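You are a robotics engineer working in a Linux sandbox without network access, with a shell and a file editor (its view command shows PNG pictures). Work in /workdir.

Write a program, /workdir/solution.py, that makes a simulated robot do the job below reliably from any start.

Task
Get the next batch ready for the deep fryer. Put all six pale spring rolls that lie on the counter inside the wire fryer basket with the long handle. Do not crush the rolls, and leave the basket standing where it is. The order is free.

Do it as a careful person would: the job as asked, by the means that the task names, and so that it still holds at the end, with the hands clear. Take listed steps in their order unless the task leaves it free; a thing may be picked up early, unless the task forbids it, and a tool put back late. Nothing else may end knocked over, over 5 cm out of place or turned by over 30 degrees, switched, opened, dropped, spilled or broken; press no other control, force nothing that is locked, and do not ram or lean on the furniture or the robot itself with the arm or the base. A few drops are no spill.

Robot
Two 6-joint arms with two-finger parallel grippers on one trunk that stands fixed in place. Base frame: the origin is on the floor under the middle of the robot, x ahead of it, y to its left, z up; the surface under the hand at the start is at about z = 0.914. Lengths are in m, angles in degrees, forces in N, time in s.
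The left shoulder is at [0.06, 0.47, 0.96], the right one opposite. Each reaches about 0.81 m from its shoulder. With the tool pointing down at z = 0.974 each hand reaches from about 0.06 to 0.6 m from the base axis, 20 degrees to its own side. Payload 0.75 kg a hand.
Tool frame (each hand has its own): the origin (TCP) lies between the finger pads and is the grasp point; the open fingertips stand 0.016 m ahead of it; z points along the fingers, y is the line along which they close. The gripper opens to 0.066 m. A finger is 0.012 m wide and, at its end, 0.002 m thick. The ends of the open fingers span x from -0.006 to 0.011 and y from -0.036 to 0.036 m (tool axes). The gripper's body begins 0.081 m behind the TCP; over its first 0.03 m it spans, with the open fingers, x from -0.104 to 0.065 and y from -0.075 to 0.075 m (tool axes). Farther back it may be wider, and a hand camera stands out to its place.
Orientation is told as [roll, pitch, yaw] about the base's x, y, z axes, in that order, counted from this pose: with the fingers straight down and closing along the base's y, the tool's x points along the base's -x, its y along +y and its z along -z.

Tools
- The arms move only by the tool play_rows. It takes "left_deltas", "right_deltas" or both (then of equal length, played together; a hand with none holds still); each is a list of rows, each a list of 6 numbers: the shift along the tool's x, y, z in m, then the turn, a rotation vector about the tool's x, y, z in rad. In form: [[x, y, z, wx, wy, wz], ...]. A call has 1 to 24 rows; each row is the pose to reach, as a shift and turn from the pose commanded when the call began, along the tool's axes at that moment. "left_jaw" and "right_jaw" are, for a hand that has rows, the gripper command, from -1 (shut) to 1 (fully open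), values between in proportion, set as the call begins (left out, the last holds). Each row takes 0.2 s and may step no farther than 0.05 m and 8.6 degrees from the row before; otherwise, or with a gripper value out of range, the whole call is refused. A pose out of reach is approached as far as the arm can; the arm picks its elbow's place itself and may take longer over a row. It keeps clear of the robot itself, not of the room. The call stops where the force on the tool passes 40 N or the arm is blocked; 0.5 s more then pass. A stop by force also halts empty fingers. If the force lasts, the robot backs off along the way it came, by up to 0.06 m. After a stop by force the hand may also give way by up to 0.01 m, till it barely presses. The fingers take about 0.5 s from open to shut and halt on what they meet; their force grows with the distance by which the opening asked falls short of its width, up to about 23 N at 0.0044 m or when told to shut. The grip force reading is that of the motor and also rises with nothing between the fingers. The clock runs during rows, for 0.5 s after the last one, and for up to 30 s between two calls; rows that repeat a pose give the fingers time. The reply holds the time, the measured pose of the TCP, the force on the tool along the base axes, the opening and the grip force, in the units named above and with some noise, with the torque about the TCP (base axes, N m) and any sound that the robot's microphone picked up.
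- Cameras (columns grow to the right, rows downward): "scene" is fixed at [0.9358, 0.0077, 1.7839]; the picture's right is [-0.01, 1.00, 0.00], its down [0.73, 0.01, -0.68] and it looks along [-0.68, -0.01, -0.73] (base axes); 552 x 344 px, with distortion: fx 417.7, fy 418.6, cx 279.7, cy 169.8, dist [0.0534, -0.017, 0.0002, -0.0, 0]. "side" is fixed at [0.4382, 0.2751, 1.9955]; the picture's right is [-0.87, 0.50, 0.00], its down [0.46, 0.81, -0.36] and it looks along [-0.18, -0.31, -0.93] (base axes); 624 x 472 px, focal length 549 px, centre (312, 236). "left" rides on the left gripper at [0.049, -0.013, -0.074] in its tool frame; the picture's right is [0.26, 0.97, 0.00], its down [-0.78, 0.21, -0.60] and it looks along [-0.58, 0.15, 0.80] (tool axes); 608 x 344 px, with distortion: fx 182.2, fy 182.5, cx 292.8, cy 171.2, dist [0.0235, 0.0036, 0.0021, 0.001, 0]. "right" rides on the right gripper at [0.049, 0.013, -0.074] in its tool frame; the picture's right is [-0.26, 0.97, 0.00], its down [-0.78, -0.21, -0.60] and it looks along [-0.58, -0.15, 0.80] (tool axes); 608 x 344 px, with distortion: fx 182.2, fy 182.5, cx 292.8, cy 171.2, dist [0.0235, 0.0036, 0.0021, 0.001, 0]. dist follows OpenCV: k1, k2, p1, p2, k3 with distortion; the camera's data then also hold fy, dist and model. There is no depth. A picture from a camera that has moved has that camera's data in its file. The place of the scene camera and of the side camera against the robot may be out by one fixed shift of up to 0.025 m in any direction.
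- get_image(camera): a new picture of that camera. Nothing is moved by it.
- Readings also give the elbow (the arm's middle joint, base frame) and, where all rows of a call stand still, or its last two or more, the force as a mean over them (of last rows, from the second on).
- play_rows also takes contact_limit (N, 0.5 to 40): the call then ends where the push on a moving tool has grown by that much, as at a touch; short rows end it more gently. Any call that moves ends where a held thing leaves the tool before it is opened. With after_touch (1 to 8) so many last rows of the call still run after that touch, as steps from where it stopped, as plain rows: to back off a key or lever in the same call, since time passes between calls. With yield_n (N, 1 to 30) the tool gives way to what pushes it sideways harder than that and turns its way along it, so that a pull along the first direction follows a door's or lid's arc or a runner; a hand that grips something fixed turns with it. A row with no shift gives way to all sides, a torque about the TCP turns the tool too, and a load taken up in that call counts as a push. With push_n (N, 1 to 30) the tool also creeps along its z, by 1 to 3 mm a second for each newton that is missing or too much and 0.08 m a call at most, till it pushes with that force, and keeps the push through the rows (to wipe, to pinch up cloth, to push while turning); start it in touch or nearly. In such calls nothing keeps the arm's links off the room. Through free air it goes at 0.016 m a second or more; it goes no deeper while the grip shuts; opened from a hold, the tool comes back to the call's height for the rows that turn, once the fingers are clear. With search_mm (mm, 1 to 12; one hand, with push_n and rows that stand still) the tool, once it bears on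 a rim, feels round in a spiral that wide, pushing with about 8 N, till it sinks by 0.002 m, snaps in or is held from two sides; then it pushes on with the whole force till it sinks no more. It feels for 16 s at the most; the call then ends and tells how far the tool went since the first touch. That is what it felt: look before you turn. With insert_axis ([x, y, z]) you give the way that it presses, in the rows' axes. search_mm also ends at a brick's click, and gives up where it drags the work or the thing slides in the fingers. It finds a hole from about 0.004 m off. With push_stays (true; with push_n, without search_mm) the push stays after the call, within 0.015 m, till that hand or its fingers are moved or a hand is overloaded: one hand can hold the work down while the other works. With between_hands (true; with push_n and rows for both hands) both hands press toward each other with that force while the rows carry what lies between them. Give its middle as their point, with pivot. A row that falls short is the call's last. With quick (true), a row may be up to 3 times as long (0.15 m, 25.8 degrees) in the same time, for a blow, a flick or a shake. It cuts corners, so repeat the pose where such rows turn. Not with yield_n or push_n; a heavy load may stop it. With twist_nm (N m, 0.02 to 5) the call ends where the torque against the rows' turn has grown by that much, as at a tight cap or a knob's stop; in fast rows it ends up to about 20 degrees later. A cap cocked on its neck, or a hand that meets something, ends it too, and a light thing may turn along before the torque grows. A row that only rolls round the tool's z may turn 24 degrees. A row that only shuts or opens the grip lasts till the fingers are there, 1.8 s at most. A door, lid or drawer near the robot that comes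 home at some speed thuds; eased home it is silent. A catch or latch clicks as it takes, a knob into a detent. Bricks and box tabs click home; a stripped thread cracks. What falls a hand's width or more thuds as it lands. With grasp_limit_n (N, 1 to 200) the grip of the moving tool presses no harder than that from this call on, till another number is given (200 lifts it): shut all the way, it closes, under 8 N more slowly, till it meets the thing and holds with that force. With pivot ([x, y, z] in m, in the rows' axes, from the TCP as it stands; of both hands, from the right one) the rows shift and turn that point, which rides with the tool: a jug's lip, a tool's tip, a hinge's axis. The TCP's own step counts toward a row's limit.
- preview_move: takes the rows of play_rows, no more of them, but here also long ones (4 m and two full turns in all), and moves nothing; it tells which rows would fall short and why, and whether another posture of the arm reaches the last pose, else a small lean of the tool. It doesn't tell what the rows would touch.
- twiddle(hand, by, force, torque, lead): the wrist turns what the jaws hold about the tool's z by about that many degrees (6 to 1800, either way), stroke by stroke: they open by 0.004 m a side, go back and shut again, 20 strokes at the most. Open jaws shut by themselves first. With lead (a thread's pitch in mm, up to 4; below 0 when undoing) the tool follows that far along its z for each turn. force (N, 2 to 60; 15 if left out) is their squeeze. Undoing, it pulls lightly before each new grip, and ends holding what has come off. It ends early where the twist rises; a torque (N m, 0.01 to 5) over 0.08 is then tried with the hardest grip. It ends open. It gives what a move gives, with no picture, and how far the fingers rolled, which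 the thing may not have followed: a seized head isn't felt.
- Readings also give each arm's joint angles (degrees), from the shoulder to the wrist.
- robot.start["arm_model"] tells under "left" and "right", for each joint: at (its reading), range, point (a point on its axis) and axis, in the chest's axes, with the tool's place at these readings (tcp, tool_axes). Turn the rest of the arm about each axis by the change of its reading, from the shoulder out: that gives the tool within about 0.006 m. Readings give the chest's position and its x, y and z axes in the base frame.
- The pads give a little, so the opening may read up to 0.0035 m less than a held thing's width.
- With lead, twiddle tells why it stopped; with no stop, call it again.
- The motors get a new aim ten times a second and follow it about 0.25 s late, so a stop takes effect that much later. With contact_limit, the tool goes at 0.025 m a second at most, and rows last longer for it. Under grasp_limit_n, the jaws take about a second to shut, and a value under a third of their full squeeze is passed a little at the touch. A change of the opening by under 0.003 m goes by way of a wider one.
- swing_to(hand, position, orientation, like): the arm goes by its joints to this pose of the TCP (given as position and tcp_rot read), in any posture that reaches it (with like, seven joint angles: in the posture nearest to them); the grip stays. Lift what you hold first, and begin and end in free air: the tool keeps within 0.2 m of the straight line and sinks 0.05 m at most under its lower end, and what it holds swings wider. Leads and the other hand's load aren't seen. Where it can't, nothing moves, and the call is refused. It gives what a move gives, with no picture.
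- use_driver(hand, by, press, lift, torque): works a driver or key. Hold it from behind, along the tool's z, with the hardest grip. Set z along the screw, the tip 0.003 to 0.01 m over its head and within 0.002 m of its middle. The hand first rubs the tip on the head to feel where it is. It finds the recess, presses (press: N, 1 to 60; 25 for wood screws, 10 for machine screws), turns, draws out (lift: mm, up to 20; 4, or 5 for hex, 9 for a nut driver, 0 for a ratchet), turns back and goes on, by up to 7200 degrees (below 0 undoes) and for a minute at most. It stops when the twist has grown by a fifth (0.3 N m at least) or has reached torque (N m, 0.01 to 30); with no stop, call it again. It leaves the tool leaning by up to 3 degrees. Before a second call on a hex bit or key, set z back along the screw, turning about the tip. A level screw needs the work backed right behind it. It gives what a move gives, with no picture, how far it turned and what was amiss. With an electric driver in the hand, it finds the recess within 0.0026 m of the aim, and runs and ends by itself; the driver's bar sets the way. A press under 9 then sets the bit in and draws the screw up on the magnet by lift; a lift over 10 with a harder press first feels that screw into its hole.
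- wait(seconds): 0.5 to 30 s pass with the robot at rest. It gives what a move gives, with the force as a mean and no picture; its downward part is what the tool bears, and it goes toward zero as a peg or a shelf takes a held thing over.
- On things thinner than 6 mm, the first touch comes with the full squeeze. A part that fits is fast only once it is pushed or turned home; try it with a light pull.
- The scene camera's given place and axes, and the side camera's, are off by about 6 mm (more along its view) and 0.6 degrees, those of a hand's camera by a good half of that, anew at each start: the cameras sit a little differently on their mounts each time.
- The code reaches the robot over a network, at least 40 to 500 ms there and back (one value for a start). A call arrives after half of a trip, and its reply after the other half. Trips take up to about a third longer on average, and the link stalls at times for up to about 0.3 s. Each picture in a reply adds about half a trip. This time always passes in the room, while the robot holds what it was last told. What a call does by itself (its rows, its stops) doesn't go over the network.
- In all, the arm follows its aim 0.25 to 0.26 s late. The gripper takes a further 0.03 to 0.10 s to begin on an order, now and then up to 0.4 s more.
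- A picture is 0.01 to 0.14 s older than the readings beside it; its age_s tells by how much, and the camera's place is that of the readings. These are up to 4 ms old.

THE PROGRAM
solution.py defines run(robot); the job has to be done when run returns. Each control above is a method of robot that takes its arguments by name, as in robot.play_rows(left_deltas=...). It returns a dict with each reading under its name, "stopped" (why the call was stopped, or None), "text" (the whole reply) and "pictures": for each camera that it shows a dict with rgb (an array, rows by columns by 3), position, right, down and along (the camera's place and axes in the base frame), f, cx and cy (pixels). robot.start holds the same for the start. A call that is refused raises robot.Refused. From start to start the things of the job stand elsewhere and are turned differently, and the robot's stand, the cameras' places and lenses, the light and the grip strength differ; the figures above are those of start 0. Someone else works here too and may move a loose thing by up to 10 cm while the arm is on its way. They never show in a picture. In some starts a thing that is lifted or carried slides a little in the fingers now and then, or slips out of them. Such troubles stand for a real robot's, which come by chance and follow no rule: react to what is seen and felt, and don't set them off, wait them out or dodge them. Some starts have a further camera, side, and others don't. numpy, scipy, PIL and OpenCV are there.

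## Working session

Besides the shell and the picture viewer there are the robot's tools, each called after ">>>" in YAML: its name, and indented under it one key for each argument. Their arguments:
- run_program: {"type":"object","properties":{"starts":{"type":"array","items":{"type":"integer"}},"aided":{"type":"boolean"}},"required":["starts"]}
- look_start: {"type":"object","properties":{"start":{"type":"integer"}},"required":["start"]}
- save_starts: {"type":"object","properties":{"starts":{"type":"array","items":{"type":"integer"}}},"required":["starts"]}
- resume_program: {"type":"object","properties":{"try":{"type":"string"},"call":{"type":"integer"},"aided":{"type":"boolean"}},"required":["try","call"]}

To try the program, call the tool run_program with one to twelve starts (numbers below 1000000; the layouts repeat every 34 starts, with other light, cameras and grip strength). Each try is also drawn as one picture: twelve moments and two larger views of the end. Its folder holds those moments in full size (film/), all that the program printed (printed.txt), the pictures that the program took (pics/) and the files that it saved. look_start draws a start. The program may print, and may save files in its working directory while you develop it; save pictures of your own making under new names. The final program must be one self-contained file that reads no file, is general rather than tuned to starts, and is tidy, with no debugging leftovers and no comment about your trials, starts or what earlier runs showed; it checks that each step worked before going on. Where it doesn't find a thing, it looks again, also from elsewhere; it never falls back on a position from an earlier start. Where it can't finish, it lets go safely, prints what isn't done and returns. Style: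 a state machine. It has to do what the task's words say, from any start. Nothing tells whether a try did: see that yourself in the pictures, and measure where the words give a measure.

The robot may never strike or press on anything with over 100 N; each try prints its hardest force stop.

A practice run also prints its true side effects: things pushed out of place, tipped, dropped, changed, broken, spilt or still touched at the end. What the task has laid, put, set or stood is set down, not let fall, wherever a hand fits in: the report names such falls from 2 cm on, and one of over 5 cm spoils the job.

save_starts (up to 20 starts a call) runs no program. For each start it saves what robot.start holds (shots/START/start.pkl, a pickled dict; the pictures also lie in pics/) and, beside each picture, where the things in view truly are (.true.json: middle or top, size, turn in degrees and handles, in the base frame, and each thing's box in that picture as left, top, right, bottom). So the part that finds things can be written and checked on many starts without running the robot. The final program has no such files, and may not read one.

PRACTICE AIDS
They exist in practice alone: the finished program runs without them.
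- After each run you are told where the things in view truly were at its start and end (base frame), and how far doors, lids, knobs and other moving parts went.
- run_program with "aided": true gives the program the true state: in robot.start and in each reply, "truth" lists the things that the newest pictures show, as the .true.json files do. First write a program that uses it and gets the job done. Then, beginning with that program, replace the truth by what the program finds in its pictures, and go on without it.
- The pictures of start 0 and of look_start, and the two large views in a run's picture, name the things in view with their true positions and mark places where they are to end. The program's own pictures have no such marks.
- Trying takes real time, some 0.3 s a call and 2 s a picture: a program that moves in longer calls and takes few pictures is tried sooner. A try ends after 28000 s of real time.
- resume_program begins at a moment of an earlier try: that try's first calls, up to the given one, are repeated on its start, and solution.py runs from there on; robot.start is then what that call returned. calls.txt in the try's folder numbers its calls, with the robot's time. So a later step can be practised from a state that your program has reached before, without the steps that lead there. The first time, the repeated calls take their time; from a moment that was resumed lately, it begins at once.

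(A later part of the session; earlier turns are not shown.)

```bash
cd /workdir; cat dev/vision.py
```

```text
import cv2
import numpy as np
from scipy.interpolate import RegularGridInterpolator
from scipy.spatial.transform import Rotation

COUNTER_Z = 0.914
ROLL_LENGTH, ROLL_WIDTH, ROLL_HEIGHT = 0.098, 0.030, 0.024
ROLL_Z = COUNTER_Z + ROLL_HEIGHT / 2
HALF = np.array([0.112, 0.087])
RIM_H, FLOOR_H = 0.105, 0.004
GRIP_H = 0.153
UP = np.array([0.0, 0.0, 1.0])
SPINE = np.linspace(-0.04, 0.04, 9)
ROLL_BODY = np.array([[end * length, size * 0.014 * np.cos(angle), size * 0.012 * np.sin(angle)]
                      for end in (-1, 1) for length, size in ((0.043, 1), (0.049, 0.7))
                      for angle in np.radians(range(0, 360, 30))])


def turn(axis, degrees):
    return Rotation.from_euler(axis, degrees, degrees=True).as_matrix()


def sample(image, uv, outside=0.0):
    """Bilinear values of an image at pixel places uv[..., 2]."""
    flat = np.ascontiguousarray(uv, np.float32).reshape(-1, 2)
    count = len(flat)
    flat = np.vstack([flat, np.zeros((-count % 1024, 2), np.float32)]).reshape(-1, 1024, 2)
    values = cv2.remap(image, flat, None, cv2.INTER_LINEAR,
                       borderMode=cv2.BORDER_CONSTANT, borderValue=(outside,) * 4)
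    return values.reshape((-1,) + image.shape[2:])[:count].reshape(uv.shape[:-1] + image.shape[2:])


def blur(image, sigma):
    return cv2.GaussianBlur(image, (0, 0), sigma)


def ramp(value, zero, one):
    return np.clip((value - zero) / (one - zero), 0, 1)


def over(value, limit):
    return np.maximum(value - limit, 0)


class Basket:
    """Where the basket stands; its own x axis points to the handle."""

    def __init__(self, x, y, heading):
        self.origin, self.heading, self.axes = np.array([x, y, COUNTER_Z]), heading, turn("z", heading)

    def local(self, points):
        return (points - self.origin) @ self.axes

    def world(self, points):
        return points @ self.axes.T + self.origin

    def inside(self, points):
        return (np.abs(self.local(points)[..., :2]) < HALF).all(-1)

    def corners(self, height, inset=0.0):
        return self.world(np.array([[*(HALF - inset) * (u, v), height] for u in (-1, 1) for v in (-1, 1)]))

    def distance(self, other):
        """How far its corners are from those of another placing of it."""
        return np.linalg.norm(self.corners(0, 0.025) - other.corners(0, 0.025), axis=1).max()

    def gap(self, points):
        """How far points are from its walls and its handle."""
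        x, y, z = np.moveaxis(self.local(points).astype(np.float32), -1, 0)
        y = np.abs(y)
        du, dv = np.abs(x) - float(HALF[0]), y - float(HALF[1])
        flat = over(du, 0) ** 2 + over(dv, 0) ** 2 + np.minimum(np.maximum(du, dv), 0) ** 2
        wall = np.sqrt(flat + over(z, RIM_H) ** 2) - 0.003
        handle = over(np.abs(x - 0.217), 0.103) ** 2 + over(y, 0.027) ** 2 + over(np.abs(z - 0.125), 0.037) ** 2
        hooks = over(np.abs(x - 0.128), 0.014) ** 2 + over(y, 0.056) ** 2 + over(np.abs(z - 0.07), 0.02) ** 2
        return np.minimum(wall, np.sqrt(np.minimum(handle, hooks)))


class Roll:
    """A roll's middle and the direction that it lies along."""

    def __init__(self, centre, heading, score=1.0):
        self.centre, self.heading, self.score = np.array(centre, float), float(heading), score
        self.along = np.array([np.cos(np.radians(heading)), np.sin(np.radians(heading)), 0.0])

    def spine(self):
        return self.centre + SPINE[:, None] * self.along

    def body(self, scale=1.0):
        return (ROLL_BODY * scale) @ np.array([self.along, self.along[[1, 0, 2]] * [-1, 1, 0], UP]) + self.centre

    def distance(self, points):
        """Level distance of points from its axis."""
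        offset = points[..., :2] - self.centre[:2]
        along = np.clip(offset @ self.along[:2], -0.036, 0.036)
        return np.linalg.norm(offset - along[..., None] * self.along[:2], axis=-1)

    def top(self, points):
        """Height of its upper side at these places, or zero beside it."""
        share = 1 - (self.distance(points) / (ROLL_WIDTH / 2)) ** 2
        return np.where(share > 0, self.centre[2] + ROLL_HEIGHT / 2 * np.sqrt(np.abs(share)), 0)


class View:
    """A picture, its camera, and how light and how yellow each pixel is against the counter."""

    def __init__(self, picture):
        self.position = np.array(picture["position"], float)
        self.axes = np.array([picture["right"], picture["down"], picture["along"]], float)
        self.focal = np.array([picture["f"], picture.get("fy", picture["f"])], float)
        self.centre = np.array([picture["cx"], picture["cy"]], float)
        self.dist = np.array(picture.get("dist", np.zeros(5)), float)
        log = np.log(blur(picture["rgb"].astype(np.float32), 0.7) + 4)
        light = (log[..., 0] + log[..., 1]) / 2
        yellow = light - log[..., 2]
        level = np.percentile(light, 85)
        bright = (light > level - 0.35) & (yellow < 0.6)
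        counts, edges = np.histogram(yellow[bright], np.arange(-0.3, 0.6, 0.01))
        tint = edges[np.argmax(np.convolve(counts, [1, 2, 3, 2, 1], "same"))] + 0.005
        self.shade, self.rough = light - level, blur(np.abs(light - blur(light, 1.5)), 2.5)
        bare = ((self.shade > -0.6) & (self.rough < 0.03) & (np.abs(yellow - tint + 0.02) < 0.07)).astype(np.float32)
        weight = blur(bare, 22) + 0.01
        red = log[..., 0] - log[..., 1]
        red = red - (blur(bare * red, 22) + 0.01 * np.median(red[bright])) / weight
        self.yellow = yellow - (blur(bare * yellow, 22) + 0.01 * tint) / weight
        self.light = light - (blur(bare * light, 22) + 0.01 * level) / weight
        self.yellow, self.light = self.yellow.astype(np.float32), self.light.astype(np.float32)
        dark = cv2.morphologyEx((self.light < -1.3).astype(np.uint8), cv2.MORPH_OPEN, np.ones((5, 5)))
        self.open = 1 - cv2.dilate(dark, np.ones((5, 5))).astype(np.float32)
        self.black = blur(ramp(self.light, -0.7, -1.2), 1.0)
        self.cues = np.dstack([np.clip(self.light, -1.4, 0.3), np.clip(self.yellow, -0.03, 0.45),
                               np.ones_like(self.open)]) * self.open[..., None]
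        self.pastry = (ramp(self.yellow + 0.13 * np.clip(self.light, -0.5, 0.3), 0.02, 0.07) * ramp(self.light, -1.0, -0.6)
                       * ramp(blur(self.yellow, 1.2), 0.52, 0.42) * ramp(red - 0.48 * self.yellow, 0.07, 0.03))

    def pixels(self, local):
        """Pixel places of points given in the camera's own axes."""
        depth = np.maximum(local[..., 2], 1e-3)
        x, y = np.clip(local[..., 0] / depth, -3, 3), np.clip(local[..., 1] / depth, -3, 3)
        k1, k2, p1, p2, k3 = self.dist
        r2 = x * x + y * y
        gain = 1 + r2 * (k1 + r2 * (k2 + r2 * k3))
        gain = np.maximum(gain, 0.8)
        u = x * gain + 2 * p1 * x * y + p2 * (r2 + 2 * x * x)
        v = y * gain + p1 * (r2 + 2 * y * y) + 2 * p2 * x * y
        return np.stack([u, v], -1) * self.focal + self.centre

    def project(self, points):
        return self.pixels((points - self.position) @ self.axes.T)

    def outline(self, points):
        """A mask of the pixels that the hull of these points covers."""
        mask = np.zeros_like(self.open)
        points = points[(points - self.position) @ self.axes[2] > 0.01]
        if len(points):
            cv2.fillConvexPoly(mask, cv2.convexHull(np.round(self.project(points)).astype(np.int32)), 1)
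        return mask

    def basket_outline(self, basket):
        return self.outline(basket.world(np.linspace(*WIRE_ENDS[WIRE_KIND < 3].swapaxes(0, 1), 4).reshape(-1, 3) * 1.03))

    def signs(self, hidden):
        """+1 on pastry, -1 off it, and 0 where the picture is dark or hidden."""
        return (2 * self.pastry - 1) * self.open * (1 - hidden)


def plane(xs, ys, z):
    x, y = np.meshgrid(xs, ys, indexing="ij")
    return np.stack([x, y, np.full_like(x, z)], -1)


def basket_wires():
    """Pieces of the basket's frame: their ends, the side where the mesh is, and their kind."""
    pieces = []

    def add(a, b, inward, kind, parts):
        marks = np.linspace(a, b, parts + 1)
        pieces.extend((marks[k:k + 2], inward, kind) for k in range(parts))

    corners = HALF * [(1, 1), (1, -1), (-1, -1), (-1, 1), (1, 1)]
    for a, b in zip(corners, corners[1:]):
        add([*a, RIM_H], [*b, RIM_H], [0, 0, -1], 0, 4)
        add([*a, 0.002], [*b, 0.002], [*-(a + b), 0], 1, 4)
        add([*a, 0.005], [*a, RIM_H - 0.005], [*-a, 0], 2, 2)
    for side in (-1, 1):
        add([0.116, 0.025 * side, 0.07], [0.116, 0.025 * side, 0.14], [0, side, 0], 3, 1)
        add([0.122, 0.025 * side, 0.146], [0.18, 0.025 * side, 0.15], [0, side, 0], 3, 1)
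    return [np.array(column) for column in zip(*pieces)]


WIRE_ENDS, WIRE_INWARD, WIRE_KIND = basket_wires()
WIRE_CUES = np.array([[-3.0, 36, 10, 6.7, 3.6, -1.9, 1.1, 4.0, -1.9],
                      [-3.1, 50, 44, 12, -1.3, -0.3, 3.1, -1.5, 1.9],
                      [-2.3, 7, 3, 11, -2.4, -3.8, -0.5, 1.2, 0.3],
                      [-2.7, 0, 6, 1.4, 8, -8, -1.5, 3.0, -1.0]])

# Points on the handle's black grip (counted +1) and just off its ends and sides (counted -1).
GRIP_SPOTS = np.array([[u, v, GRIP_H] for u, v in ((0.222, 0), (0.262, 0), (0.304, 0), (0.191, 0), (0.338, 0),
                                                   (0.262, -0.034), (0.262, 0.034))])
GRIP_WEIGHTS = np.array([2.5, 2, 2.5, -2.5, -2.5, -1, -1])
BASKET_SHARE = 0.38


def wire_cues(view, axes, origin, reach):
    """Per piece and per half pixel to its side: the signs of a wire there, and how much is in sight."""
    rotation, origin = view.axes @ axes, view.axes @ (origin - view.position)
    ends = WIRE_ENDS @ rotation.T + origin
    middle = ends.mean(1)
    uv = view.pixels(ends[:, :1] + (ends[:, 1:] - ends[:, :1]) * np.linspace(0.04, 0.96, 20)[:, None])
    run = uv[:, -1] - uv[:, 0]
    length = np.linalg.norm(run, axis=1) + 1e-6
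    facing = np.sign(np.sum(np.cross(middle, ends[:, 1] - ends[:, 0]) * (WIRE_INWARD @ rotation.T), 1))
    normal = run[:, ::-1] * [-1, 1] * (facing / length)[:, None]
    pad = 30
    offsets = np.arange(-2 * reach - pad, 2 * reach + pad + 1) / 2
    values = sample(view.cues, uv[:, :, None] + normal[:, None, None] * offsets[:, None])
    rough = np.abs(np.diff(values[..., 0], axis=1)).mean(1)
    sums = np.cumsum(np.dstack([rough, values.mean(1)]), 1)
    half = np.round(0.004 * view.focal[0] / np.maximum(middle[:, 2:], 0.01) - 0.5).clip(1, 7).astype(int)
    at, piece = pad + np.arange(4 * reach + 1), np.arange(len(uv))[:, None]

    def window(first, last):
        total = sums[piece, at + last] - sums[piece, at + first - 1]
        return np.moveaxis(total[..., :3] / np.maximum(total[..., 3:], 1e-3), -1, 0), total[..., 3] / (last - first + 1)

    far = half + np.maximum(3 * half, 6)
    (on, a), (inner, b), (outer, c) = window(-half, half), window(half + 1, far), window(-far, -half - 1)
    out_step, in_step = on - outer, on - inner
    rough = np.log(np.array([on[0], inner[0], outer[0]]) + 0.008)
    cues = np.stack([np.ones_like(a), out_step[2], in_step[2], np.abs(out_step[1]), np.abs(in_step[1]),
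                     out_step[1] + in_step[1], outer[1] - inner[1], rough[1] - rough[0], rough[1] - rough[2]], -1)
    seen = np.clip(np.minimum(np.minimum(a, b), c) * 2.5 - 1, 0, 1)
    seen *= (np.minimum(length / 14, 1) * (ends[:, :, 2].min(1) > 0.04))[:, None]
    return cues, seen, normal


def wire_middles(view, axes, origin):
    return view.project(WIRE_ENDS @ axes.T + origin).mean(1)


def wire_strength(view, axes, origin, reach):
    cues, seen, normal = wire_cues(view, axes, origin, reach)
    odds = (cues * WIRE_CUES[WIRE_KIND, None]).sum(-1)
    strength = np.tanh(np.logaddexp(0, odds + 1) / 3) * seen
    return strength.astype(np.float32), seen[:, 2 * reach], normal


def fit_wires(view, pose, spread, start, reach, rng):
    """The parameters for which the basket lies best on the wires and the grip in a view, and how much of them that finds.

    pose(parameters) gives the basket's axes and origin; spread is how far the parameters may be
    from zero; the search begins reach pixels to the side of the wires and narrows from there.
    """
    def marks(x):
        axes, origin = pose(x * spread)
        return np.vstack([wire_middles(view, axes, origin), view.project(GRIP_SPOTS @ axes.T + origin)])

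    best, count = start / spread, len(WIRE_ENDS)
    while True:
        strength, _, normal = wire_strength(view, *pose(best * spread), reach)
        here = marks(best)
        drift = np.stack([(marks(best + 0.01 * e) - here) * 100 for e in np.eye(len(best))])
        slope = (drift[:, :count] * normal).sum(2) * (strength.max(1) > 0)
        shown = max(np.count_nonzero(strength.max(1)), 1)
        cover = np.linalg.inv(np.eye(len(best)) + slope @ slope.T * len(best) / shown / (0.5 * reach) ** 2)
        step, piece = np.zeros(len(best)), np.arange(count)
        for soft in np.geomspace(reach / 5, max(reach / 20, 0.3), 10):
            curves = cv2.dilate(strength, np.ones((1, 2 * int(soft) + 1)))
            curves = cv2.GaussianBlur(curves, (0, 1), 1.5 * soft)
            trials = rng.multivariate_normal(step, cover, 2000, method="cholesky")
            index = np.clip(np.round(2 * (trials @ slope + reach)), 0, 4 * reach).astype(int)
            score = curves[piece, index].sum(1) - 0.15 * np.square(trials + best).sum(1)
            score += sample(view.black, here[count:] + np.tensordot(trials, drift[:, count:], 1), 0.5) @ GRIP_WEIGHTS
            elite = trials[np.argsort(-score)[:100]] - step
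            cover = 0.3 * cover + 0.7 * elite.T @ elite / len(elite)
            step = step + elite.mean(0)
        best = best + step
        if reach <= 3:
            grip = sample(view.black, marks(best)[count:], 0.5) @ GRIP_WEIGHTS
            return best * spread, wire_strength(view, *pose(best * spread), 1)[0].max(1).sum() + grip
        reach = max(int(reach / 2.2), 3)


class Sighting:
    """Where a view shows the basket, which may be turned about a pivot and shifted from where it is expected."""

    def __init__(self, view, basket, pivot, turns, shifts, rng, tries=4):
        def pose(x):
            swing = Rotation.from_rotvec(x[:3]).as_matrix()
            return swing @ basket.axes, swing @ (basket.origin - pivot) + pivot + x[3:]

        spread = np.r_[np.radians(turns) * np.ones(3), shifts * np.ones(3)]
        near = view.focal[0] / np.linalg.norm(basket.origin + [0, 0, RIM_H / 2] - view.position)
        reach = int(np.clip(2 * near * (spread[3:].max() + 0.2 * spread[:3].max()), 4, 40))
        fits = [fit_wires(view, pose, spread, rng.normal(size=6) * spread * 0.6 * (k > 0), reach // (1 + k % 2), rng)
                for k in range(tries)]
        x = max(fits, key=lambda fit: fit[1])[0]
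        fits += [fit_wires(view, pose, spread, x + rng.normal(size=6) * spread * 0.2, max(reach // 4, 4), rng)
                 for _ in range(tries - 1)]
        x, self.found = max(fits, key=lambda fit: fit[1])
        self.view, (self.axes, self.origin) = view, pose(x)
        self.basket = Basket(*self.origin[:2], np.degrees(np.arctan2(self.axes[1, 0], self.axes[0, 0])))
        strength, seen, normal = wire_strength(view, self.axes, self.origin, 1)
        self.share = strength.max(1).sum() / max(seen.sum(), 15)
        self.pieces = strength.max(1) > 0.4
        self.middles, self.normal = wire_middles(view, self.axes, self.origin)[self.pieces], normal[self.pieces]

    def misfit(self, basket, position, axes):
        """By how many pixels the wires would be missed if the basket and the camera stood so."""
        ends = self.view.pixels((basket.world(WIRE_ENDS[self.pieces]) - position) @ axes.T)
        return ((ends.mean(1) - self.middles) * self.normal).sum(1)


def search_basket(view, rng):
    """The best sighting among the places where a view shows mesh in the basket's shape."""
    shade, yellow = blur(view.shade, 1.5), blur(view.yellow, 1.5)
    mesh = (shade > -1.2) * (yellow > -0.03) * (yellow < 0.3) * np.clip((view.rough - 0.008) / 0.012, 0, 1)
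    mesh = blur(mesh * np.clip(0.4 - 2 * shade, 0, 1).astype(np.float32), 1.5)
    body = np.array([(u, v, z) for u in np.linspace(-0.105, 0.105, 7) for v in np.linspace(-0.08, 0.08, 5)
                     for z in (0.0, 0.09) if z == 0 or abs(u) > 0.1 or abs(v) > 0.07])
    places = plane(np.arange(0.2, 0.8, 0.0125), np.arange(-0.4, 0.4, 0.0125), COUNTER_Z).reshape(-1, 1, 3)
    guesses = []
    for heading in np.arange(-90, 90, 7.5):
        score = sample(mesh, view.project(places + body @ turn("z", heading).T), 0.3).mean(1)
        guesses.append((score.max(), *places[score.argmax(), 0, :2], heading))
    guesses = [Basket(*guess[1:]) for guess in sorted(guesses, reverse=True)[:14]]
    best = max((Sighting(view, guess, guess.origin, [0.3, 0.3, 6], 0.015, rng, 1) for guess in guesses),
               key=lambda sighting: sighting.found).basket
    ahead, turned = (Sighting(view, Basket(*best.origin[:2], best.heading + half), best.origin, [0.5, 0.5, 2], 0.012, rng)
                     for half in (0, 180))
    return turned if turned.found > ahead.found + 4 else ahead


class FixedCamera:
    """A camera in the room. Its pose is corrected by the basket, whose place it then watches."""

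    def __init__(self, robot, name, rng):
        self.robot, self.name, self.rng = robot, name, rng
        self.pose, self.basket, self.share = None, None, 0.0

    def look(self):
        view = View(self.robot.get_image(camera=self.name)["pictures"][self.name])
        if self.pose:
            view.position, view.axes = self.pose
        return view

    def register(self, sighting, basket):
        """Correct the pose so that the sighting lies on this basket."""
        back, view = basket.axes @ sighting.axes.T, sighting.view
        self.pose = back @ (view.position - sighting.origin) + basket.origin, view.axes @ back.T
        self.basket, self.share = basket, sighting.share

    def watch(self, view):
        """Whether the basket has moved since this camera last saw it, or None if the view doesn't tell."""
        def near(guess):
            return Sighting(view, guess, guess.origin, [0.05, 0.05, 1.5], [0.005, 0.005, 0.0005], self.rng, 2)

        if self.share < BASKET_SHARE:
            return None
        best = near(self.basket)
        if best.share < 0.88 * self.share:
            other = near(search_basket(view, self.rng).basket)
            best = other if other.found > 1.25 * best.found else best
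        if best.share < 0.75 * self.share:
            return None
        moved = bool(best.basket.distance(self.basket) > 0.006)
        self.basket = best.basket if moved else self.basket
        return moved


def roll_fit(view, signs, poses, height):
    """For rolls at poses [x, y, heading]: the mean sign within their outlines, and just round them."""
    along = np.stack([np.cos(np.radians(poses[:, 2])), np.sin(np.radians(poses[:, 2])), 0 * poses[:, 2]], -1)
    across = along[:, [1, 0, 2]] * [-1, 1, 0]
    centre = np.column_stack([poses[:, :2], np.full(len(poses), height)])
    ray = (centre - view.position) / (view.position[2] - height)
    long = ROLL_LENGTH / 2 + 0.006 * np.abs((ray * along).sum(1, keepdims=True))
    wide = np.hypot(ROLL_WIDTH / 2, ROLL_HEIGHT / 2 * (ray * across).sum(1, keepdims=True))
    inner = [(a, b) for a in (-0.93, -0.8, -0.55, -0.2, 0.2, 0.55, 0.8, 0.93) for b in (-0.8, -0.45, 0, 0.45, 0.8)]
    outer = [(a, b) for a in (-0.85, -0.5, -0.17, 0.17, 0.5, 0.85) for b in (-1.5, -1.2, 1.2, 1.5)]
    outer += [(a, b) for a in (-1.2, -1.08, 1.08, 1.2) for b in (-0.6, 0, 0.6)]
    spots = np.array(inner + outer) @ np.stack([along * long, across * wide], 1) + centre[:, None]
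    values = sample(signs, view.project(spots))
    return values[:, :len(inner)].mean(1), values[:, len(inner):].mean(1)


def find_rolls(view, signs, places, height, rng):
    """Poses and scores of the rolls near these places; signs is +1 on pastry, -1 off it, 0 where hidden."""
    places = places[sample(blur(signs, 1.0), view.project(places)) > 0.2, :2]
    headings = np.arange(0, 180, 15.0)
    poses = np.column_stack([places.repeat(len(headings), 0), np.tile(headings, len(places))])
    found = []
    if len(poses):
        inner, outer = roll_fit(view, signs, poses, height)
        scores = (inner - outer) / 2 * (inner > 0.15)
    while len(poses) and scores.max() > 0.3:
        pose = poses[scores.argmax()]
        for size in (1.0, 0.6, 0.35):
            trials = pose + rng.normal(size=(300, 3)) * [0.005, 0.005, 8] * size
            inner, outer = roll_fit(view, signs, trials, height)
            pose = trials[np.argsort(outer - inner)[:12]].mean(0)
        inner, outer = roll_fit(view, signs, pose[None], height)
        roll = Roll([*pose[:2], height], pose[2], (inner[0] - outer[0]) / 2 * (inner[0] > 0.3))
        scores[scores.argmax()] = 0
        scores[roll.distance(poses) < 0.02] = 0
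        if roll.score > 0.4 and all(other.distance(roll.centre) > 0.02 for other in found):
            found.append(roll)
    return found


def trace_roll(view, signs, guess, rng):
    """The roll near a guess whose outline covers the most pastry and the least else."""
    def gain(roll):
        drift = np.linalg.norm(roll.spine() - guess.spine(), axis=1).mean()
        return cv2.sumElems(view.outline(roll.body()) * signs)[0] - 2 * area * drift

    area = view.outline(guess.body()).sum()
    best, most = guess, gain(guess)
    for size in np.geomspace(1, 0.12, 350):
        step = rng.normal(size=3) * size
        roll = Roll(best.centre + step * [0.007, 0.007, 0], best.heading + 8 * step[2])
        value = gain(roll)
        if value > most:
            best, most = roll, value
    return best


def stands_out(view, signs, roll):
    """Whether a good part of this roll is in sight, as pastry with little of it round about."""
    inner = view.outline(roll.body())
    ring = view.outline(roll.body([1.2, 1.7, 1.7])) - inner
    on, off = ((mask * signs).sum() / ((mask * np.abs(signs)).sum() + 1) for mask in (inner, ring))
    return on > 0.6 and off < -0.3 and sample(signs, view.project(roll.spine())).mean() > 0.35


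class Counter:
    """Maps of where the counter has been seen bare, and where something other than a roll has been seen on it."""

    CORNER, STEP = np.array([0.1, -0.7]), 0.0025

    def __init__(self):
        self.cells = plane(*(c + self.STEP * np.arange(n) for c, n in zip(self.CORNER, (320, 560))), COUNTER_Z + 0.01)
        self.bare, self.cluttered = np.zeros((2, *self.cells.shape[:2]), np.uint8)

    def add(self, view, hidden):
        uv, ray = view.project(self.cells), view.position - self.cells
        known = (sample(1 - hidden, uv) > 0.99) & (np.linalg.norm(ray[..., :2], axis=-1) < 1.2 * ray[..., 2])
        known &= ray @ view.axes[2] < 0
        foreign = (view.light < -0.9) | (view.yellow < -0.15)
        plain = (blur(view.light, 2) > -0.5) & (np.abs(blur(view.yellow, 2)) < 0.07)
        for chart, mask in ((self.cluttered, foreign), (self.bare, plain)):
            chart[known] = sample(mask.astype(np.float32), uv)[known] > 0.5

    def reader(self, chart):
        return lambda points: sample(chart.astype(np.float32), (points[..., 1::-1] - self.CORNER[::-1]) / self.STEP)

    def crowding(self, rolls):
        """A function that tells how deep points lie within the clutter or these rolls, a margin included."""
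        taken = cv2.morphologyEx(self.cluttered, cv2.MORPH_CLOSE, np.ones((7, 7)))
        for roll in rolls:
            taken |= roll.distance(self.cells) < ROLL_WIDTH / 2
        inward, outward = (cv2.distanceTransform(mask, cv2.DIST_L2, 3) for mask in (taken, 1 - taken))
        return self.reader(np.clip((inward - outward) * self.STEP + 0.004, 0, 0.018))

    def free_spots(self, rolls, basket):
        """Poses [x, y, heading] in which a roll would lie on the bare counter with room round it."""
        free = cv2.medianBlur(self.bare, 5) & ~basket.inside(self.cells) & (basket.gap(self.cells) > 0.025)
        for roll in rolls:
            free &= roll.distance(self.cells) > ROLL_WIDTH / 2
        room = self.reader(cv2.distanceTransform(free, cv2.DIST_L2, 3) * self.STEP)
        places, spots = self.cells[::6, ::6].reshape(-1, 3), []
        for heading in range(0, 180, 30):
            roomy = room(places[:, None] + Roll([0, 0, 0], heading).spine()).min(1) > 0.03
            spots += [(x, y, heading) for x, y, _ in places[roomy]]
        return np.array(spots).reshape(-1, 3)
```

```bash
cd /workdir; cat dev/debug.py; cat dev/tr.sh; cat dev/t_moves.py; cat dev/t_bask.py; cat dev/t_sim.py; cat dev/show.py; cat dev/rep.py; nproc; free -g
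```

```text
# ---- debugging aid, appended to development builds only
import pickle, time, builtins
np.set_printoptions(precision=1, suppress=True, linewidth=220)
LOG, MOVES, LINES = [], [], []
def say(*a): LINES.append(' '.join(str(x) for x in a))
def print(*a): say('!!', *a); builtins.print(*a)
class Spy:
    def __init__(s, robot): s.r = robot; s.start = robot.start; s.Refused = robot.Refused; s.truth = robot.start.get('truth', []); s.n = 0; s.state = ''; s.clock = 0; s.job = None
    def __getattr__(s, name):
        def call(**kw):
            r = getattr(s.r, name)(**kw); s.n += 1; s.clock = r.get('clock', s.clock)
            if r.get('truth'): s.truth = r['truth']
            j = s.job
            if name == 'get_image':
                c = kw['camera']; a = [a for a in j.arms if a.side == c]; f = [f for f in j.cameras if f.name == c]
                LOG.append(dict(n=s.n, state=s.state, cam=c, pic=r['pictures'][c], truth=r.get('truth'), basket=j.basket and (*j.basket.origin[:2], j.basket.heading),
                                errors=a[0].model.errors if a else None, width=a[0].width if a else None, fixed=f[0].pose if f else None,
                                held=a[0].held.at if a and a[0].held else None, laid=[(r.centre, r.heading) for r in j.laid]))
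            else:
                MOVES.append(dict(n=s.n, state=s.state, name=name, kw=kw, reply={k: v for k, v in r.items() if k not in ('pictures', 'truth')}))
                if r['stopped'] or 'thud' in r['text'] or 'sound' in r['text'].lower(): say('    call', s.n, 'stopped:', r['stopped'], [l for l in r['text'].split('\n') if 'ound' in l or 'thud' in l])
            return r
        return call
def wrap(cls, name, after):
    f = getattr(cls, name)
    def g(self, *a, **k):
        out = f(self, *a, **k); after(self, out, *a, **k); return out
    setattr(cls, name, g)
def true_rolls(spy): return [t for t in spy.truth if t['name'] == 'spring roll']
def versus(spy, roll):
    T = true_rolls(spy)
    if not T: return ''
    t = min(T, key=lambda t: np.linalg.norm(t['centre'] - roll.centre)); d = (t['centre'] - roll.centre) * 1e3
    return 'al %.0f ac %.0f z %.0f yaw %.0f tilt %s' % (d @ roll.along, d @ np.cross(UP, roll.along), d[2], (t['yaw'] - roll.heading + 90) % 180 - 90, t.get('tilt'))
def after_follow(arm, out, path, step=0.04, learn=True):
    if VERBOSE or (not learn and step < 0.01):
        e = (arm.pose()[0] - arm.model.pose(np.array(path)[-1])[0]) * 1e3
        say('      follow', arm.robot.n, 'err mm', e, 'F %.0f' % np.linalg.norm(arm.reply[arm.side + '_contact_force']))
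wrap(Arm, 'follow', after_follow)
wrap(Arm, 'close', lambda arm, out: say('      close', arm.robot.n, '-> %.4f %.1f N' % (arm.width, arm.reply[arm.side + '_grasp_force'])))
wrap(Job, 'sight_roll', lambda j, r, w: say('    sight', j.robot.n, r and '%s %.0f score %.2f %s' % (r.centre[:2] * 1e3, r.heading, r.score, versus(j.robot, r))))
def true_basket(spy): return [(t['top'][:2], t['yaw'] - 90) for t in spy.truth if t['name'] == 'fryer basket' and 'top' in t][:1]
wrap(Job, 'basket_moved', lambda j, out, *a: out is not False and say('    BASKET', 'MOVED' if out else 'UNSURE', j.guess.origin[:2] * 1e3, '%.1f' % j.guess.heading, true_basket(j.robot)))
wrap(Job, 'move_basket', lambda j, out, new: say('    basket at', new.origin[:2] * 1e3, '%.1f' % new.heading, true_basket(j.robot)))
def after_held(h, out, rng):
    T = true_rolls(h.arm.robot); p, R = h.arm.pose(); t = T and min(T, key=lambda t: np.linalg.norm(t['centre'] - p))
    say('    held', h.arm.robot.n, h.at * [1e3, 1e3, 1], 'slid %.1f match %.2f>%.2f w %.4f' % (out * 1e3, *h.match, h.arm.width), t and ('true %s' % ((t['centre'] - p) @ R * 1e3)))
wrap(Held, 'follow', after_held)
_fit = fit_arms
def fit_arms(arms, sightings, guess):
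    b, m = _fit(arms, sightings, guess); fit_arms.last = m
    if VERBOSE: say('    cal', sightings[-1][0].side, '%.2f' % sightings[-1][1].share, b.origin[:2] * 1e3, '%.1f' % b.heading, np.array(m))
    return b, m
UNITS = [1e3, 1e3, 1, 1, 1, 1e3, 1, 1e3]
def tell(j, name, out):
    spy, p = j.robot, j.plan
    if name == 'calibrate':
        say('    misfit', np.array(getattr(fit_arms, 'last', [])), 'shares', [round(float(c.share), 2) for c in j.cameras])
        for a in j.arms: say('    ', a.side, a.model.errors * np.r_[[1] * 6, [1e3] * 6, [57.3] * 3])
    if name in ('choose', 'search'):
        say('    waiting', ' '.join('%.0f,%.0f,%.0f(%.2f)' % (*r.centre[:2] * 1e3, r.heading, r.score) for r in j.waiting))
    if name == 'inspect' and j.laid and true_rolls(spy):
        T = np.array([t['centre'] for t in true_rolls(spy)]); D = [(T - r.centre)[np.linalg.norm(T - r.centre, axis=1).argmin()] * 1e3 for r in Pile(j.basket, j.laid).rolls]
        say('    laid', ' '.join('%.0f/%.0f' % (np.linalg.norm(d[:2]), d[2]) for d in D), 'true inside', j.basket.inside(T).sum())
    if out is State.APPROACH:
        if p.spot: say('    plan', p.arm.side, p.roll.centre[:2] * 1e3, 'RELAY', p.spot.centre[:2] * 1e3, p.spot.heading, p.hold, 'cost %.0f' % (p.cost * 1e3))
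        else: say('    plan', p.arm.side, p.roll.centre[:2] * 1e3, p.place * UNITS, 'cost %.0f' % (p.cost * 1e3))
    if out is State.SET_DOWN:
        c = [a[0] for a in SetDownPlanner(j.arm.model, j.arm.margin, j.basket, j.laid, j.arm.held.middle()).judge(p.place[None])]
        say('    place', p.place * UNITS, 'cost,gap,fall,strain', np.array(c) * 1e3)
    if out is State.GRASP: say('    way', p.way * [1, 1, 1e3, 1e3, 1, 1e3], 'cost,gap', np.array([a[0] for a in j.grasp_planner(j.arm, p.roll).judge(p.way[None])]) * 1e3)
def instrument(name):
    f = getattr(Job, name)
    def g(self):
        self.robot.state = name; self.robot.job = self
        say('%s  (call %d, t=%.0f)' % (name.upper(), self.robot.n, self.robot.clock))
        try: out = f(self)
        except ValueError:
            import traceback; say(traceback.format_exc()); raise
        tell(self, name, out); return out
    setattr(Job, name, g)
for st in State:
    if hasattr(Job, st.name.lower()): instrument(st.name.lower())
def run(robot):
    t = time.time(); c = time.process_time()
    try: Job(Spy(robot)).run()
    finally:
        say('real %.0f s, cpu %.0f s' % (time.time() - t, time.process_time() - c))
        open('trace.txt', 'w').write('\n'.join(LINES) + '\n')
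        pickle.dump(dict(log=LOG, moves=MOVES, start=robot.start), open('log.pkl', 'wb'))
#!/bin/bash
# short view of a trace: dev/tr.sh RUN [width]
grep -v "follow\|waiting" /workdir/runs/$1/trace.txt | cut -c1-200 | sed 's/score 1.00 //; s/cost,gap,fall,strain/cgfs/; s/(call \([0-9]*\), t=\([0-9]*\))/\1/' | awk '{printf "%s%s", (/^(CHOOSE|FIND|CALI|RECO|SEARCH|FINI)/ ? "\n" : " |"), $0}' | sed 's/  */ /g' | cut -c1-${2:-900}; echo
import sys; sys.path.insert(0,'dev')
from rep import *
run=sys.argv[1]; lo,hi=int(sys.argv[2]),int(sys.argv[3])
for m in pickle.load(open('runs/'+run+'/log.pkl','rb'))['moves']:
    if lo<=m['n']<=hi:
        k=m['kw']; s=k.get('hand') or ('left' if 'left_deltas' in k else 'right'); r=m['reply']
        fr=turn('xyz',r[s+'_tcp_rot'])*[-1,1,-1]; q,reach=joints_of(s,np.array(r[s+'_position']),fr)
        print(m['n'],m['state'][:5],m['name'][:5],s[0],len(k.get(s+'_deltas',[])),np.array(r[s+'_position'])*1e3,'F',np.array(r[s+'_contact_force']),'q',q,'%.3f w%.0f'%(reach,r[s+'_width']*1e3),'STOP' if r['stopped'] else '')
import sys,pickle
for run in sys.argv[1:]:
    last=None
    for e in pickle.load(open('runs/'+run+'/log.pkl','rb'))['log']:
        b=[(t['top'][:2],t['yaw']) for t in e['truth'] or [] if t['name']=='fryer basket' and 'top' in t]
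        if b and b[0]!=last: print(run,e['n'],e['state'],b[0]); last=b[0]
# planning only, with true poses: what would each layout's plans be?
import sys; sys.path.insert(0,'dev')
from lib import *
from main import *
import time
np.set_printoptions(precision=0,suppress=True,linewidth=200)
class R:
    class Refused(Exception): pass
    def __init__(s,i): s.start=load(i)
def sim(i,shift=(0,0)):
    j=Job(R(i)); Rb,t=basket_T(i); j.basket=Basket(t[0]+shift[0],t[1]+shift[1],np.degrees(np.arctan2(Rb[1,0],Rb[0,0])))
    j.waiting=[Roll([*x['centre'][:2],ROLL_Z],x['yaw']) for x in truth(i) if x['name']=='spring roll']
    c=j.counter.cells; j.counter.bare[:]=(c[...,0]>t[0]-.13)&(c[...,0]<.72)&(np.abs(c[...,1]-t[1])<.3)
    out=[]; t0=time.time()
    while j.candidates():
        plans=[]
        for roll in j.candidates():
            if all(p.cost>FAIR_COST for p in plans): plans.append(j.plan_for(roll))
        p=min(plans,key=lambda p:p.cost); j.waiting.remove(p.roll)
        if p.cost>UNSAFE: out.append('UNSAFE'); continue
        if p.spot: j.waiting.append(p.spot); j.relayed.append(p.spot); out.append('%s-relay %.0f %s'%(p.arm.side[0],p.cost*1e3,p.spot.centre[:2]*1e3)); continue
        P=SetDownPlanner(p.arm.model,0,j.basket,j.laid); c,g,f,s=[v[0]*1e3 for v in P.judge(p.place[None])]
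        j.laid.append(Roll(P.pose(p.place[None])[2][0],p.place[2]+j.basket.heading))
        out.append('%s %.0f(%.0f g%.0f f%.0f)'%(p.arm.side[0],p.cost*1e3,c,g,f))
    print(i,' | '.join(out),'%.0fs'%(time.time()-t0),flush=True)
if __name__=='__main__':
    for a in sys.argv[1:]: sim(int(a))
import sys; sys.path.insert(0,'dev')
from lib import *
L=pickle.load(open(sys.argv[1]+'/log.pkl','rb'))['log']
cols=int(sys.argv[2]); sel=sys.argv[3:]
ims=[]
for e in L:
    if str(e['n']) in sel or (e['state'] in sel and e['cam'] in ('left','right')) or e['state']+':'+e['cam'] in sel:
        im=e['pic']['rgb'][:,:,::-1].copy(); cv2.putText(im,'%d %s %s'%(e['n'],e['state'],e['cam']),(5,im.shape[0]-8),0,.55,(0,255,255)); ims.append(im)
cv2.imwrite('dev/c.png',tile(ims[:12],cols))
# replay helpers: rebuild arms/views from a run's log.pkl
import sys; sys.path.insert(0,'/workdir/dev')
from lib import *
from arm import *
np.set_printoptions(precision=1,suppress=True,linewidth=200)
class Fake:
    def __init__(s,start): s.start=start
    def get_image(s,camera): return dict(pictures={camera:s.pic})
def entries(run):
    D=pickle.load(open(run+'/log.pkl','rb')); f=Fake(D['start']); arms={s:Arm(f,s) for s in SHOULDER}
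    for e in D['log']:
        a=arms.get(e['cam'])
        def view(e=e,a=a):
            if a:
                a.model=Kinematics(a.side,a.home,e['errors']); a.width=e['width']; f.pic=e['pic']; return a.look()
            v=View(e['pic'])
            if e['fixed']: v.position,v.axes=e['fixed'][:2]
            return v
        yield e,a,view
def true_rolls(e): return [t for t in (e['truth'] or []) if t['name']=='spring roll']
2
               total        used        free      shared  buff/cache   available
Mem:               3           0           3           0           0           3
Swap:              0           0           0
```

```bash
cd /workdir; ls runs/014_start53; bash dev/tr.sh 014_start53 220 | head -80
```

```text
calls.txt
film
film.png
log.pkl
pics
printed.txt
solution.py
trace.txt

FIND_BASKET 0 | basket at [530.4 19.9] -0.0 [([0.54, 0.0], 0.0)]
CALIBRATE 2 | basket at [543.9 2.5] 0.1 [([0.54, 0.0], 0.0)] | misfit [0.5 0.6 0.4 0.3 0.4 0.4 0.1 0.4 0.3 0.5] shares [0.6, 0.9] | left [ 0.8 0. -0.1 -1.6 0.2 1.9 0.6 -0.5 -0.1 4.9 -1.3 -0.7 -0.1 0.3 0. ] | right [ 0.2 
CHOOSE 32 | plan right [ 537.9 -319.3] [ 39.5 8.2 89.9 -8.8 -37.1 3. 19.1 -21.4] cost 14 |APPROACH 34 | sight 36 [ 527.7 -325.6] -4 al 1 ac -1 z -1 yaw 0 tilt 1 | way [ 0. 0. 62. 0. 19.1 -21.4] cost,gap [ 2.8 160.4] |GRA
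CHOOSE 58 | plan right [ 699.7 -137.8] [ 50.1 17.3 57.7 7.1 -26.3 3.6 48.7 0.3] cost 34 |APPROACH 60 | sight 62 [ 691.8 -141.5] 39 al 1 ac -1 z 0 yaw -0 tilt 0 | way [ 0. 0. 62. 0. 48.7 0.3] cost,gap [10.2 22.3] |GRASP 6
CHOOSE 84 | plan right [ 442.4 -154.6] [ 54. 19.2 53.6 8.7 -36.5 4.4 50. 9.4] cost 39 |APPROACH 86 | sight 89 [ 428.9 -153.8] 158 al -4 ac 4 z 0 yaw -0 tilt 0 | way [ 1. 0. 50. -4. 50. 9.4] cost,gap [12.6 16.5] |GRASP 90
CHOOSE 112 | plan left [628.9 202.8] [ 59.6 -8.1 -75.7 -4.7 37.5 3. 32.3 -17.3] cost 23 |APPROACH 115 | sight 117 [624.2 201. ] 15 al -1 ac -1 z 0 yaw 1 tilt 2 | way [ 0. 0. 62. 0. 32.3 -17.3] cost,gap [ 6.9 18.5] |GRASP
CHOOSE 139 | plan left [409.8 214.6] [ 28.5 7.9 -55.1 -24.3 23. 3. 17. -24.3] cost 38 |APPROACH 141 | sight 143 [411.5 203.6] 136 al 2 ac 2 z 1 yaw -1 tilt 0 | way [ 1. 0. 62. 0. 17. -24.3] cost,gap [ 3.2 44.8] |GRASP 14
CHOOSE 165 | plan left [548.4 201.6] [ 22.2 -8.7 -57.4 -26.3 15.9 4.9 16.2 -20.4] cost 38 |APPROACH 167 | sight 169 [544.3 200.2] 89 al -1 ac 2 z 0 yaw -2 tilt 0 | way [ 1. 0. 62. 0. 16.2 -20.4] cost,gap [ 2.5 35.7] |GRA
CHOOSE 191
SEARCH 193
FINISH 194 |!! Done: 6 rolls are in the basket. |real 633 s, cpu 66 s
```

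```bash
cd /workdir; sed -n 1,60p runs/014_start53/trace.txt | cut -c1-200; python3 dev/t_moves.py 014_start53 40 84; python3 dev/t_bask.py 014_start53 014_start47 014_start43 014_start67 013_start59
```

```text
FIND_BASKET  (call 0, t=0)
    basket at [530.4  19.9] -0.0 [([0.54, 0.0], 0.0)]
CALIBRATE  (call 2, t=0)
    basket at [543.9   2.5] 0.1 [([0.54, 0.0], 0.0)]
    misfit [0.5 0.6 0.4 0.3 0.4 0.4 0.1 0.4 0.3 0.5] shares [0.6, 0.9]
     left [ 0.8  0.  -0.1 -1.6  0.2  1.9  0.6 -0.5 -0.1  4.9 -1.3 -0.7 -0.1  0.3  0. ]
     right [ 0.2  0.1  0.7 -2.4 -2.3  1.6 -0.7  0.7  1.7  2.1  1.6 -3.2  0.1  0.4 -0.2]
CHOOSE  (call 32, t=85)
    waiting 629,203,16(0.98) 415,206,136(0.95) 538,-319,-4(0.98) 549,202,89(0.98) 700,-138,39(0.91) 441,-154,158(1.00)
    plan right [ 537.9 -319.3] [ 39.5   8.2  89.9  -8.8 -37.1   3.   19.1 -21.4] cost 14
APPROACH  (call 34, t=85)
    sight 36 [ 527.7 -325.6] -4 score 1.00 al 1 ac -1 z -1 yaw 0 tilt 1
    way [  0.    0.   62.    0.   19.1 -21.4] cost,gap [  2.8 160.4]
GRASP  (call 37, t=95)
    sight 40 [ 527.5 -325.1] -3 score 1.00 al 2 ac -2 z -1 yaw -1 tilt 1
      follow 42 err mm [-0.2  0.   1.3] F 9
      close 43 -> 0.0245 6.1 N
CARRY  (call 45, t=112)
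    held 47 [23.  -0.4 19.5] slid 0.0 match 0.52>0.63 w 0.0238 true [25.4  3.4 -2. ]
    place [ 39.6   8.2  90.   -9.1 -36.6   3.   19.5   0. ] cost,gap,fall,strain [11.6 18.5 10.3  0. ]
SET_DOWN  (call 48, t=118)
      follow 52 err mm [ 0.1 -1.  -5.1] F 10
INSPECT  (call 56, t=136)
    laid 4/-1 true inside 1
CHOOSE  (call 58, t=138)
    waiting 428,-157,157(1.00) 628,203,16(0.98) 414,206,136(0.95) 549,202,89(0.98) 700,-138,38(0.92)
    plan right [ 699.7 -137.8] [ 50.1  17.3  57.7   7.1 -26.3   3.6  48.7   0.3] cost 34
APPROACH  (call 60, t=138)
    sight 62 [ 691.8 -141.5] 39 score 1.00 al 1 ac -1 z 0 yaw -0 tilt 0
    way [ 0.   0.  62.   0.  48.7  0.3] cost,gap [10.2 22.3]
GRASP  (call 63, t=147)
    sight 66 [ 691.4 -142.3] 39 score 1.00 al 1 ac -1 z 0 yaw 0 tilt 0
      follow 68 err mm [-0.4 -0.4  0.6] F 30
      close 69 -> 0.0218 6.1 N
CARRY  (call 71, t=164)
    held 73 [ 1.5  7.4 48.9] slid 0.0 match 0.00>0.24 w 0.0218 true [6.4 1.4 9.7]
    place [ 48.5  17.2  57.8   6.7 -27.3   3.   48.9   0. ] cost,gap,fall,strain [23.4 18.  10.9  0. ]
SET_DOWN  (call 74, t=168)
      follow 78 err mm [-0.6  0.1 -1.7] F 25
INSPECT  (call 82, t=185)
    laid 5/-1 6/-1 true inside 2
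CHOOSE  (call 84, t=188)
    waiting 629,203,16(0.98) 415,206,136(0.95) 548,202,88(0.98) 442,-155,158(1.00)
    plan right [ 442.4 -154.6] [ 54.   19.2  53.6   8.7 -36.5   4.4  50.    9.4] cost 39
APPROACH  (call 86, t=188)
    sight 89 [ 428.9 -153.8] 158 score 1.00 al -4 ac 4 z 0 yaw -0 tilt 0
    way [ 1.   0.  50.  -4.  50.   9.4] cost,gap [12.6 16.5]
GRASP  (call 90, t=199)
    sight 94 [ 428.6 -154. ] 159 score 1.00 al -4 ac 4 z 0 yaw -1 tilt 0
      follow 96 err mm [-4.   2.5  2.4] F 14
      close 97 -> 0.0258 5.8 N
CARRY  (call 99, t=216)
    held 101 [-5.7 18.4 50.5] slid 0.0 match -0.04>0.03 w 0.0252 true [-6.8  0.3 19.8]
    place [ 53.6  21.   51.8   6.4 -34.2   3.   50.5   0. ] cost,gap,fall,strain [21.9 18.   6.   0. ]
SET_DOWN  (call 102, t=221)
      follow 106 err mm [ 1.  -0.8  0. ] F 25
INSPECT  (call 110, t=239)
    laid 1/2 7/-10 9/-1 true inside 3
CHOOSE  (call 112, t=242)
    waiting 629,203,16(0.98) 415,206,135(0.95) 549,202,88(0.98)
41 grasp play_ r 3 [ 545.2 -331.6  942.6] F [2.6 3.1 7.3] q [18.  32.  74.7 -6.2 57.5 24.6] 0.482 w66 
42 grasp play_ r 3 [ 550.  -332.1  929.9] F [-0.5  0.6  9. ] q [17.9 33.3 75.3 -6.9 55.2 24.8] 0.480 w66 
43 grasp play_ r 5 [ 551.1 -336.5  929.9] F [ 0.4 -0.3  9.5] q [17.4 33.3 75.3 -7.  55.2 24.8] 0.480 w24 
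45 grasp play_ r 5 [ 532.7 -329.7  975.3] F [-1.5 -0.7 -9.5] q [18.8 28.8 73.  -6.3 63.3 24.7] 0.487 w24 
46 carry play_ r 17 [ 575.8   15.  1083.5] F [-22.2 -22.4  -9. ] q [ 43.8  54.5  24.3  -2.9  45.6 -48.9] 0.592 w24 
49 set_d play_ r 5 [ 577.8   20.6 1027.2] F [8.  5.4 6.6] q [ 44.1  58.5  24.9  -3.4  45.9 -48.7] 0.592 w24 
50 set_d play_ r 4 [583.6  23.6 988.7] F [-25.3 -23.8  -7.2] q [ 44.   62.1  24.4  -3.4  44.9 -48.2] 0.592 w24 
51 set_d play_ r 3 [582.5  22.7 967. ] F [-10.1 -11.   -0.4] q [ 44.   63.8  24.2  -3.3  45.9 -48.3] 0.592 w24 
52 set_d play_ r 5 [582.   21.9 939.8] F [-7.2 -6.3  3. ] q [ 44.   66.1  23.7  -3.2  46.7 -49.3] 0.593 w24 
53 set_d play_ r 2 [583.   21.7 943. ] F [8.5 8.1 3.4] q [ 43.8  65.9  23.7  -3.1  46.4 -49.3] 0.593 w42 
54 set_d play_ r 6 [582.9  20.5 970.6] F [ 8.   7.9 -5. ] q [ 43.8  63.7  23.6  -3.1  46.9 -49.1] 0.593 w42 
55 set_d play_ r 6 [ 576.9   15.2 1080.1] F [28.  26.2  8.6] q [ 43.8  55.3  23.1  -2.9  46.6 -48.9] 0.594 w42 
56 set_d play_ r 2 [ 576.3   15.9 1079.7] F [-0.7  0.2  0.5] q [ 43.8  55.2  23.3  -2.7  46.4 -48.9] 0.593 w66 
57 inspe play_ r 6 [ 486.1  -98.9 1160.3] F [18.  18.3 12.4] q [ 45.9  32.   39.3 -14.5  72.3 -42.6] 0.571 w66 
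61 appro play_ r 17 [ 646.7 -174.3  980.1] F [-0.7  0.3  4.9] q [ 22.5  46.2  55.   25.1  35.  -30.6] 0.537 w66 
64 grasp play_ r 2 [ 656.3 -178.4  962.6] F [-20.9  -8.5  -0.7] q [ 21.7  48.8  53.5  26.2  34.7 -33.3] 0.541 w66 
65 grasp play_ r 3 [ 675.7 -169.8  951.7] F [-25.2  -9.9  -2.7] q [ 22.   54.   46.5  24.4  35.4 -31.9] 0.557 w66 
67 grasp play_ r 4 [ 681.9 -155.   939.2] F [-26.4  -9.8  -1.2] q [ 22.9  57.8  42.1  24.4  35.9 -30.9] 0.565 w66 
68 grasp play_ r 4 [ 689.6 -151.   929.9] F [-27.3 -11.7  -0.9] q [ 23.   60.6  38.4  23.7  36.5 -30.1] 0.572 w66 
69 grasp play_ r 5 [ 690.6 -149.2  930. ] F [-21.3  -9.1   0.2] q [ 23.   61.1  37.5  23.8  36.9 -30. ] 0.574 w22 
71 grasp play_ r 7 [ 654.2 -179.4  967.9] F [24.8 10.1 -1.3] q [ 21.6  47.8  54.8  27.7  34.  -35.3] 0.538 w22 
72 carry play_ r 13 [ 584.2   -1.6 1068.6] F [-22.4 -22.6  -9.5] q [ 43.5  52.6  30.3  -8.7  42.8 -23.8] 0.585 w22 
75 set_d play_ r 4 [ 588.4    8.1 1026.1] F [-10.4 -10.4  -1.8] q [ 43.9  58.1  26.2  -8.8  45.1 -24.6] 0.590 w22 
76 set_d play_ r 3 [ 589.8    8.9 1012.5] F [2.8 3.7 5.5] q [ 43.9  58.8  27.2  -9.1  44.  -24.1] 0.589 w22 
77 set_d play_ r 3 [591.4   7.8 979.6] F [5.2 5.4 7.7] q [ 43.6  61.   27.9  -8.4  43.7 -24.6] 0.588 w22 
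78 set_d play_ r 4 [590.9   9.  957.2] F [-17.9 -17.4   0. ] q [ 43.7  62.9  27.7  -8.7  43.9 -24.4] 0.588 w22 
79 set_d play_ r 2 [592.2   9.2 959.3] F [14.  13.   4.9] q [ 43.7  62.8  27.8  -9.2  43.3 -24. ] 0.588 w42 
80 set_d play_ r 5 [591.2  10.1 970.5] F [17.8 16.  -1.5] q [ 43.9  62.2  27.1  -9.3  44.1 -23.8] 0.589 w42 
81 set_d play_ r 6 [ 586.4   -0.6 1044.8] F [16.9 17.3  2.1] q [ 43.4  54.2  30.8  -8.9  42.6 -24. ] 0.584 w42 
82 set_d play_ r 2 [ 586.9   -0.3 1045.4] F [12.7 12.8  6.5] q [ 43.4  54.2  30.9  -8.9  42.2 -23.9] 0.584 w66 
83 inspe play_ r 10 [ 405.3  -95.4 1177.2] F [14.1 16.2 12.4] q [ 50.2  29.5  35.1  -7.3  89.2 -66.1] 0.578 w66 
014_start53 1 find_basket ([0.54, 0.0], 90.0)
014_start53 58 inspect ([0.537, 0.0], 90.0)
014_start47 1 find_basket ([0.502, 0.017], 91.0)
014_start47 83 inspect ([0.5, 0.018], 91.0)
014_start43 1 find_basket ([0.469, 0.006], 90.0)
014_start67 1 find_basket ([0.49, 0.1], 90.0)
013_start59 1 find_basket ([0.495, -0.108], 96.0)
```

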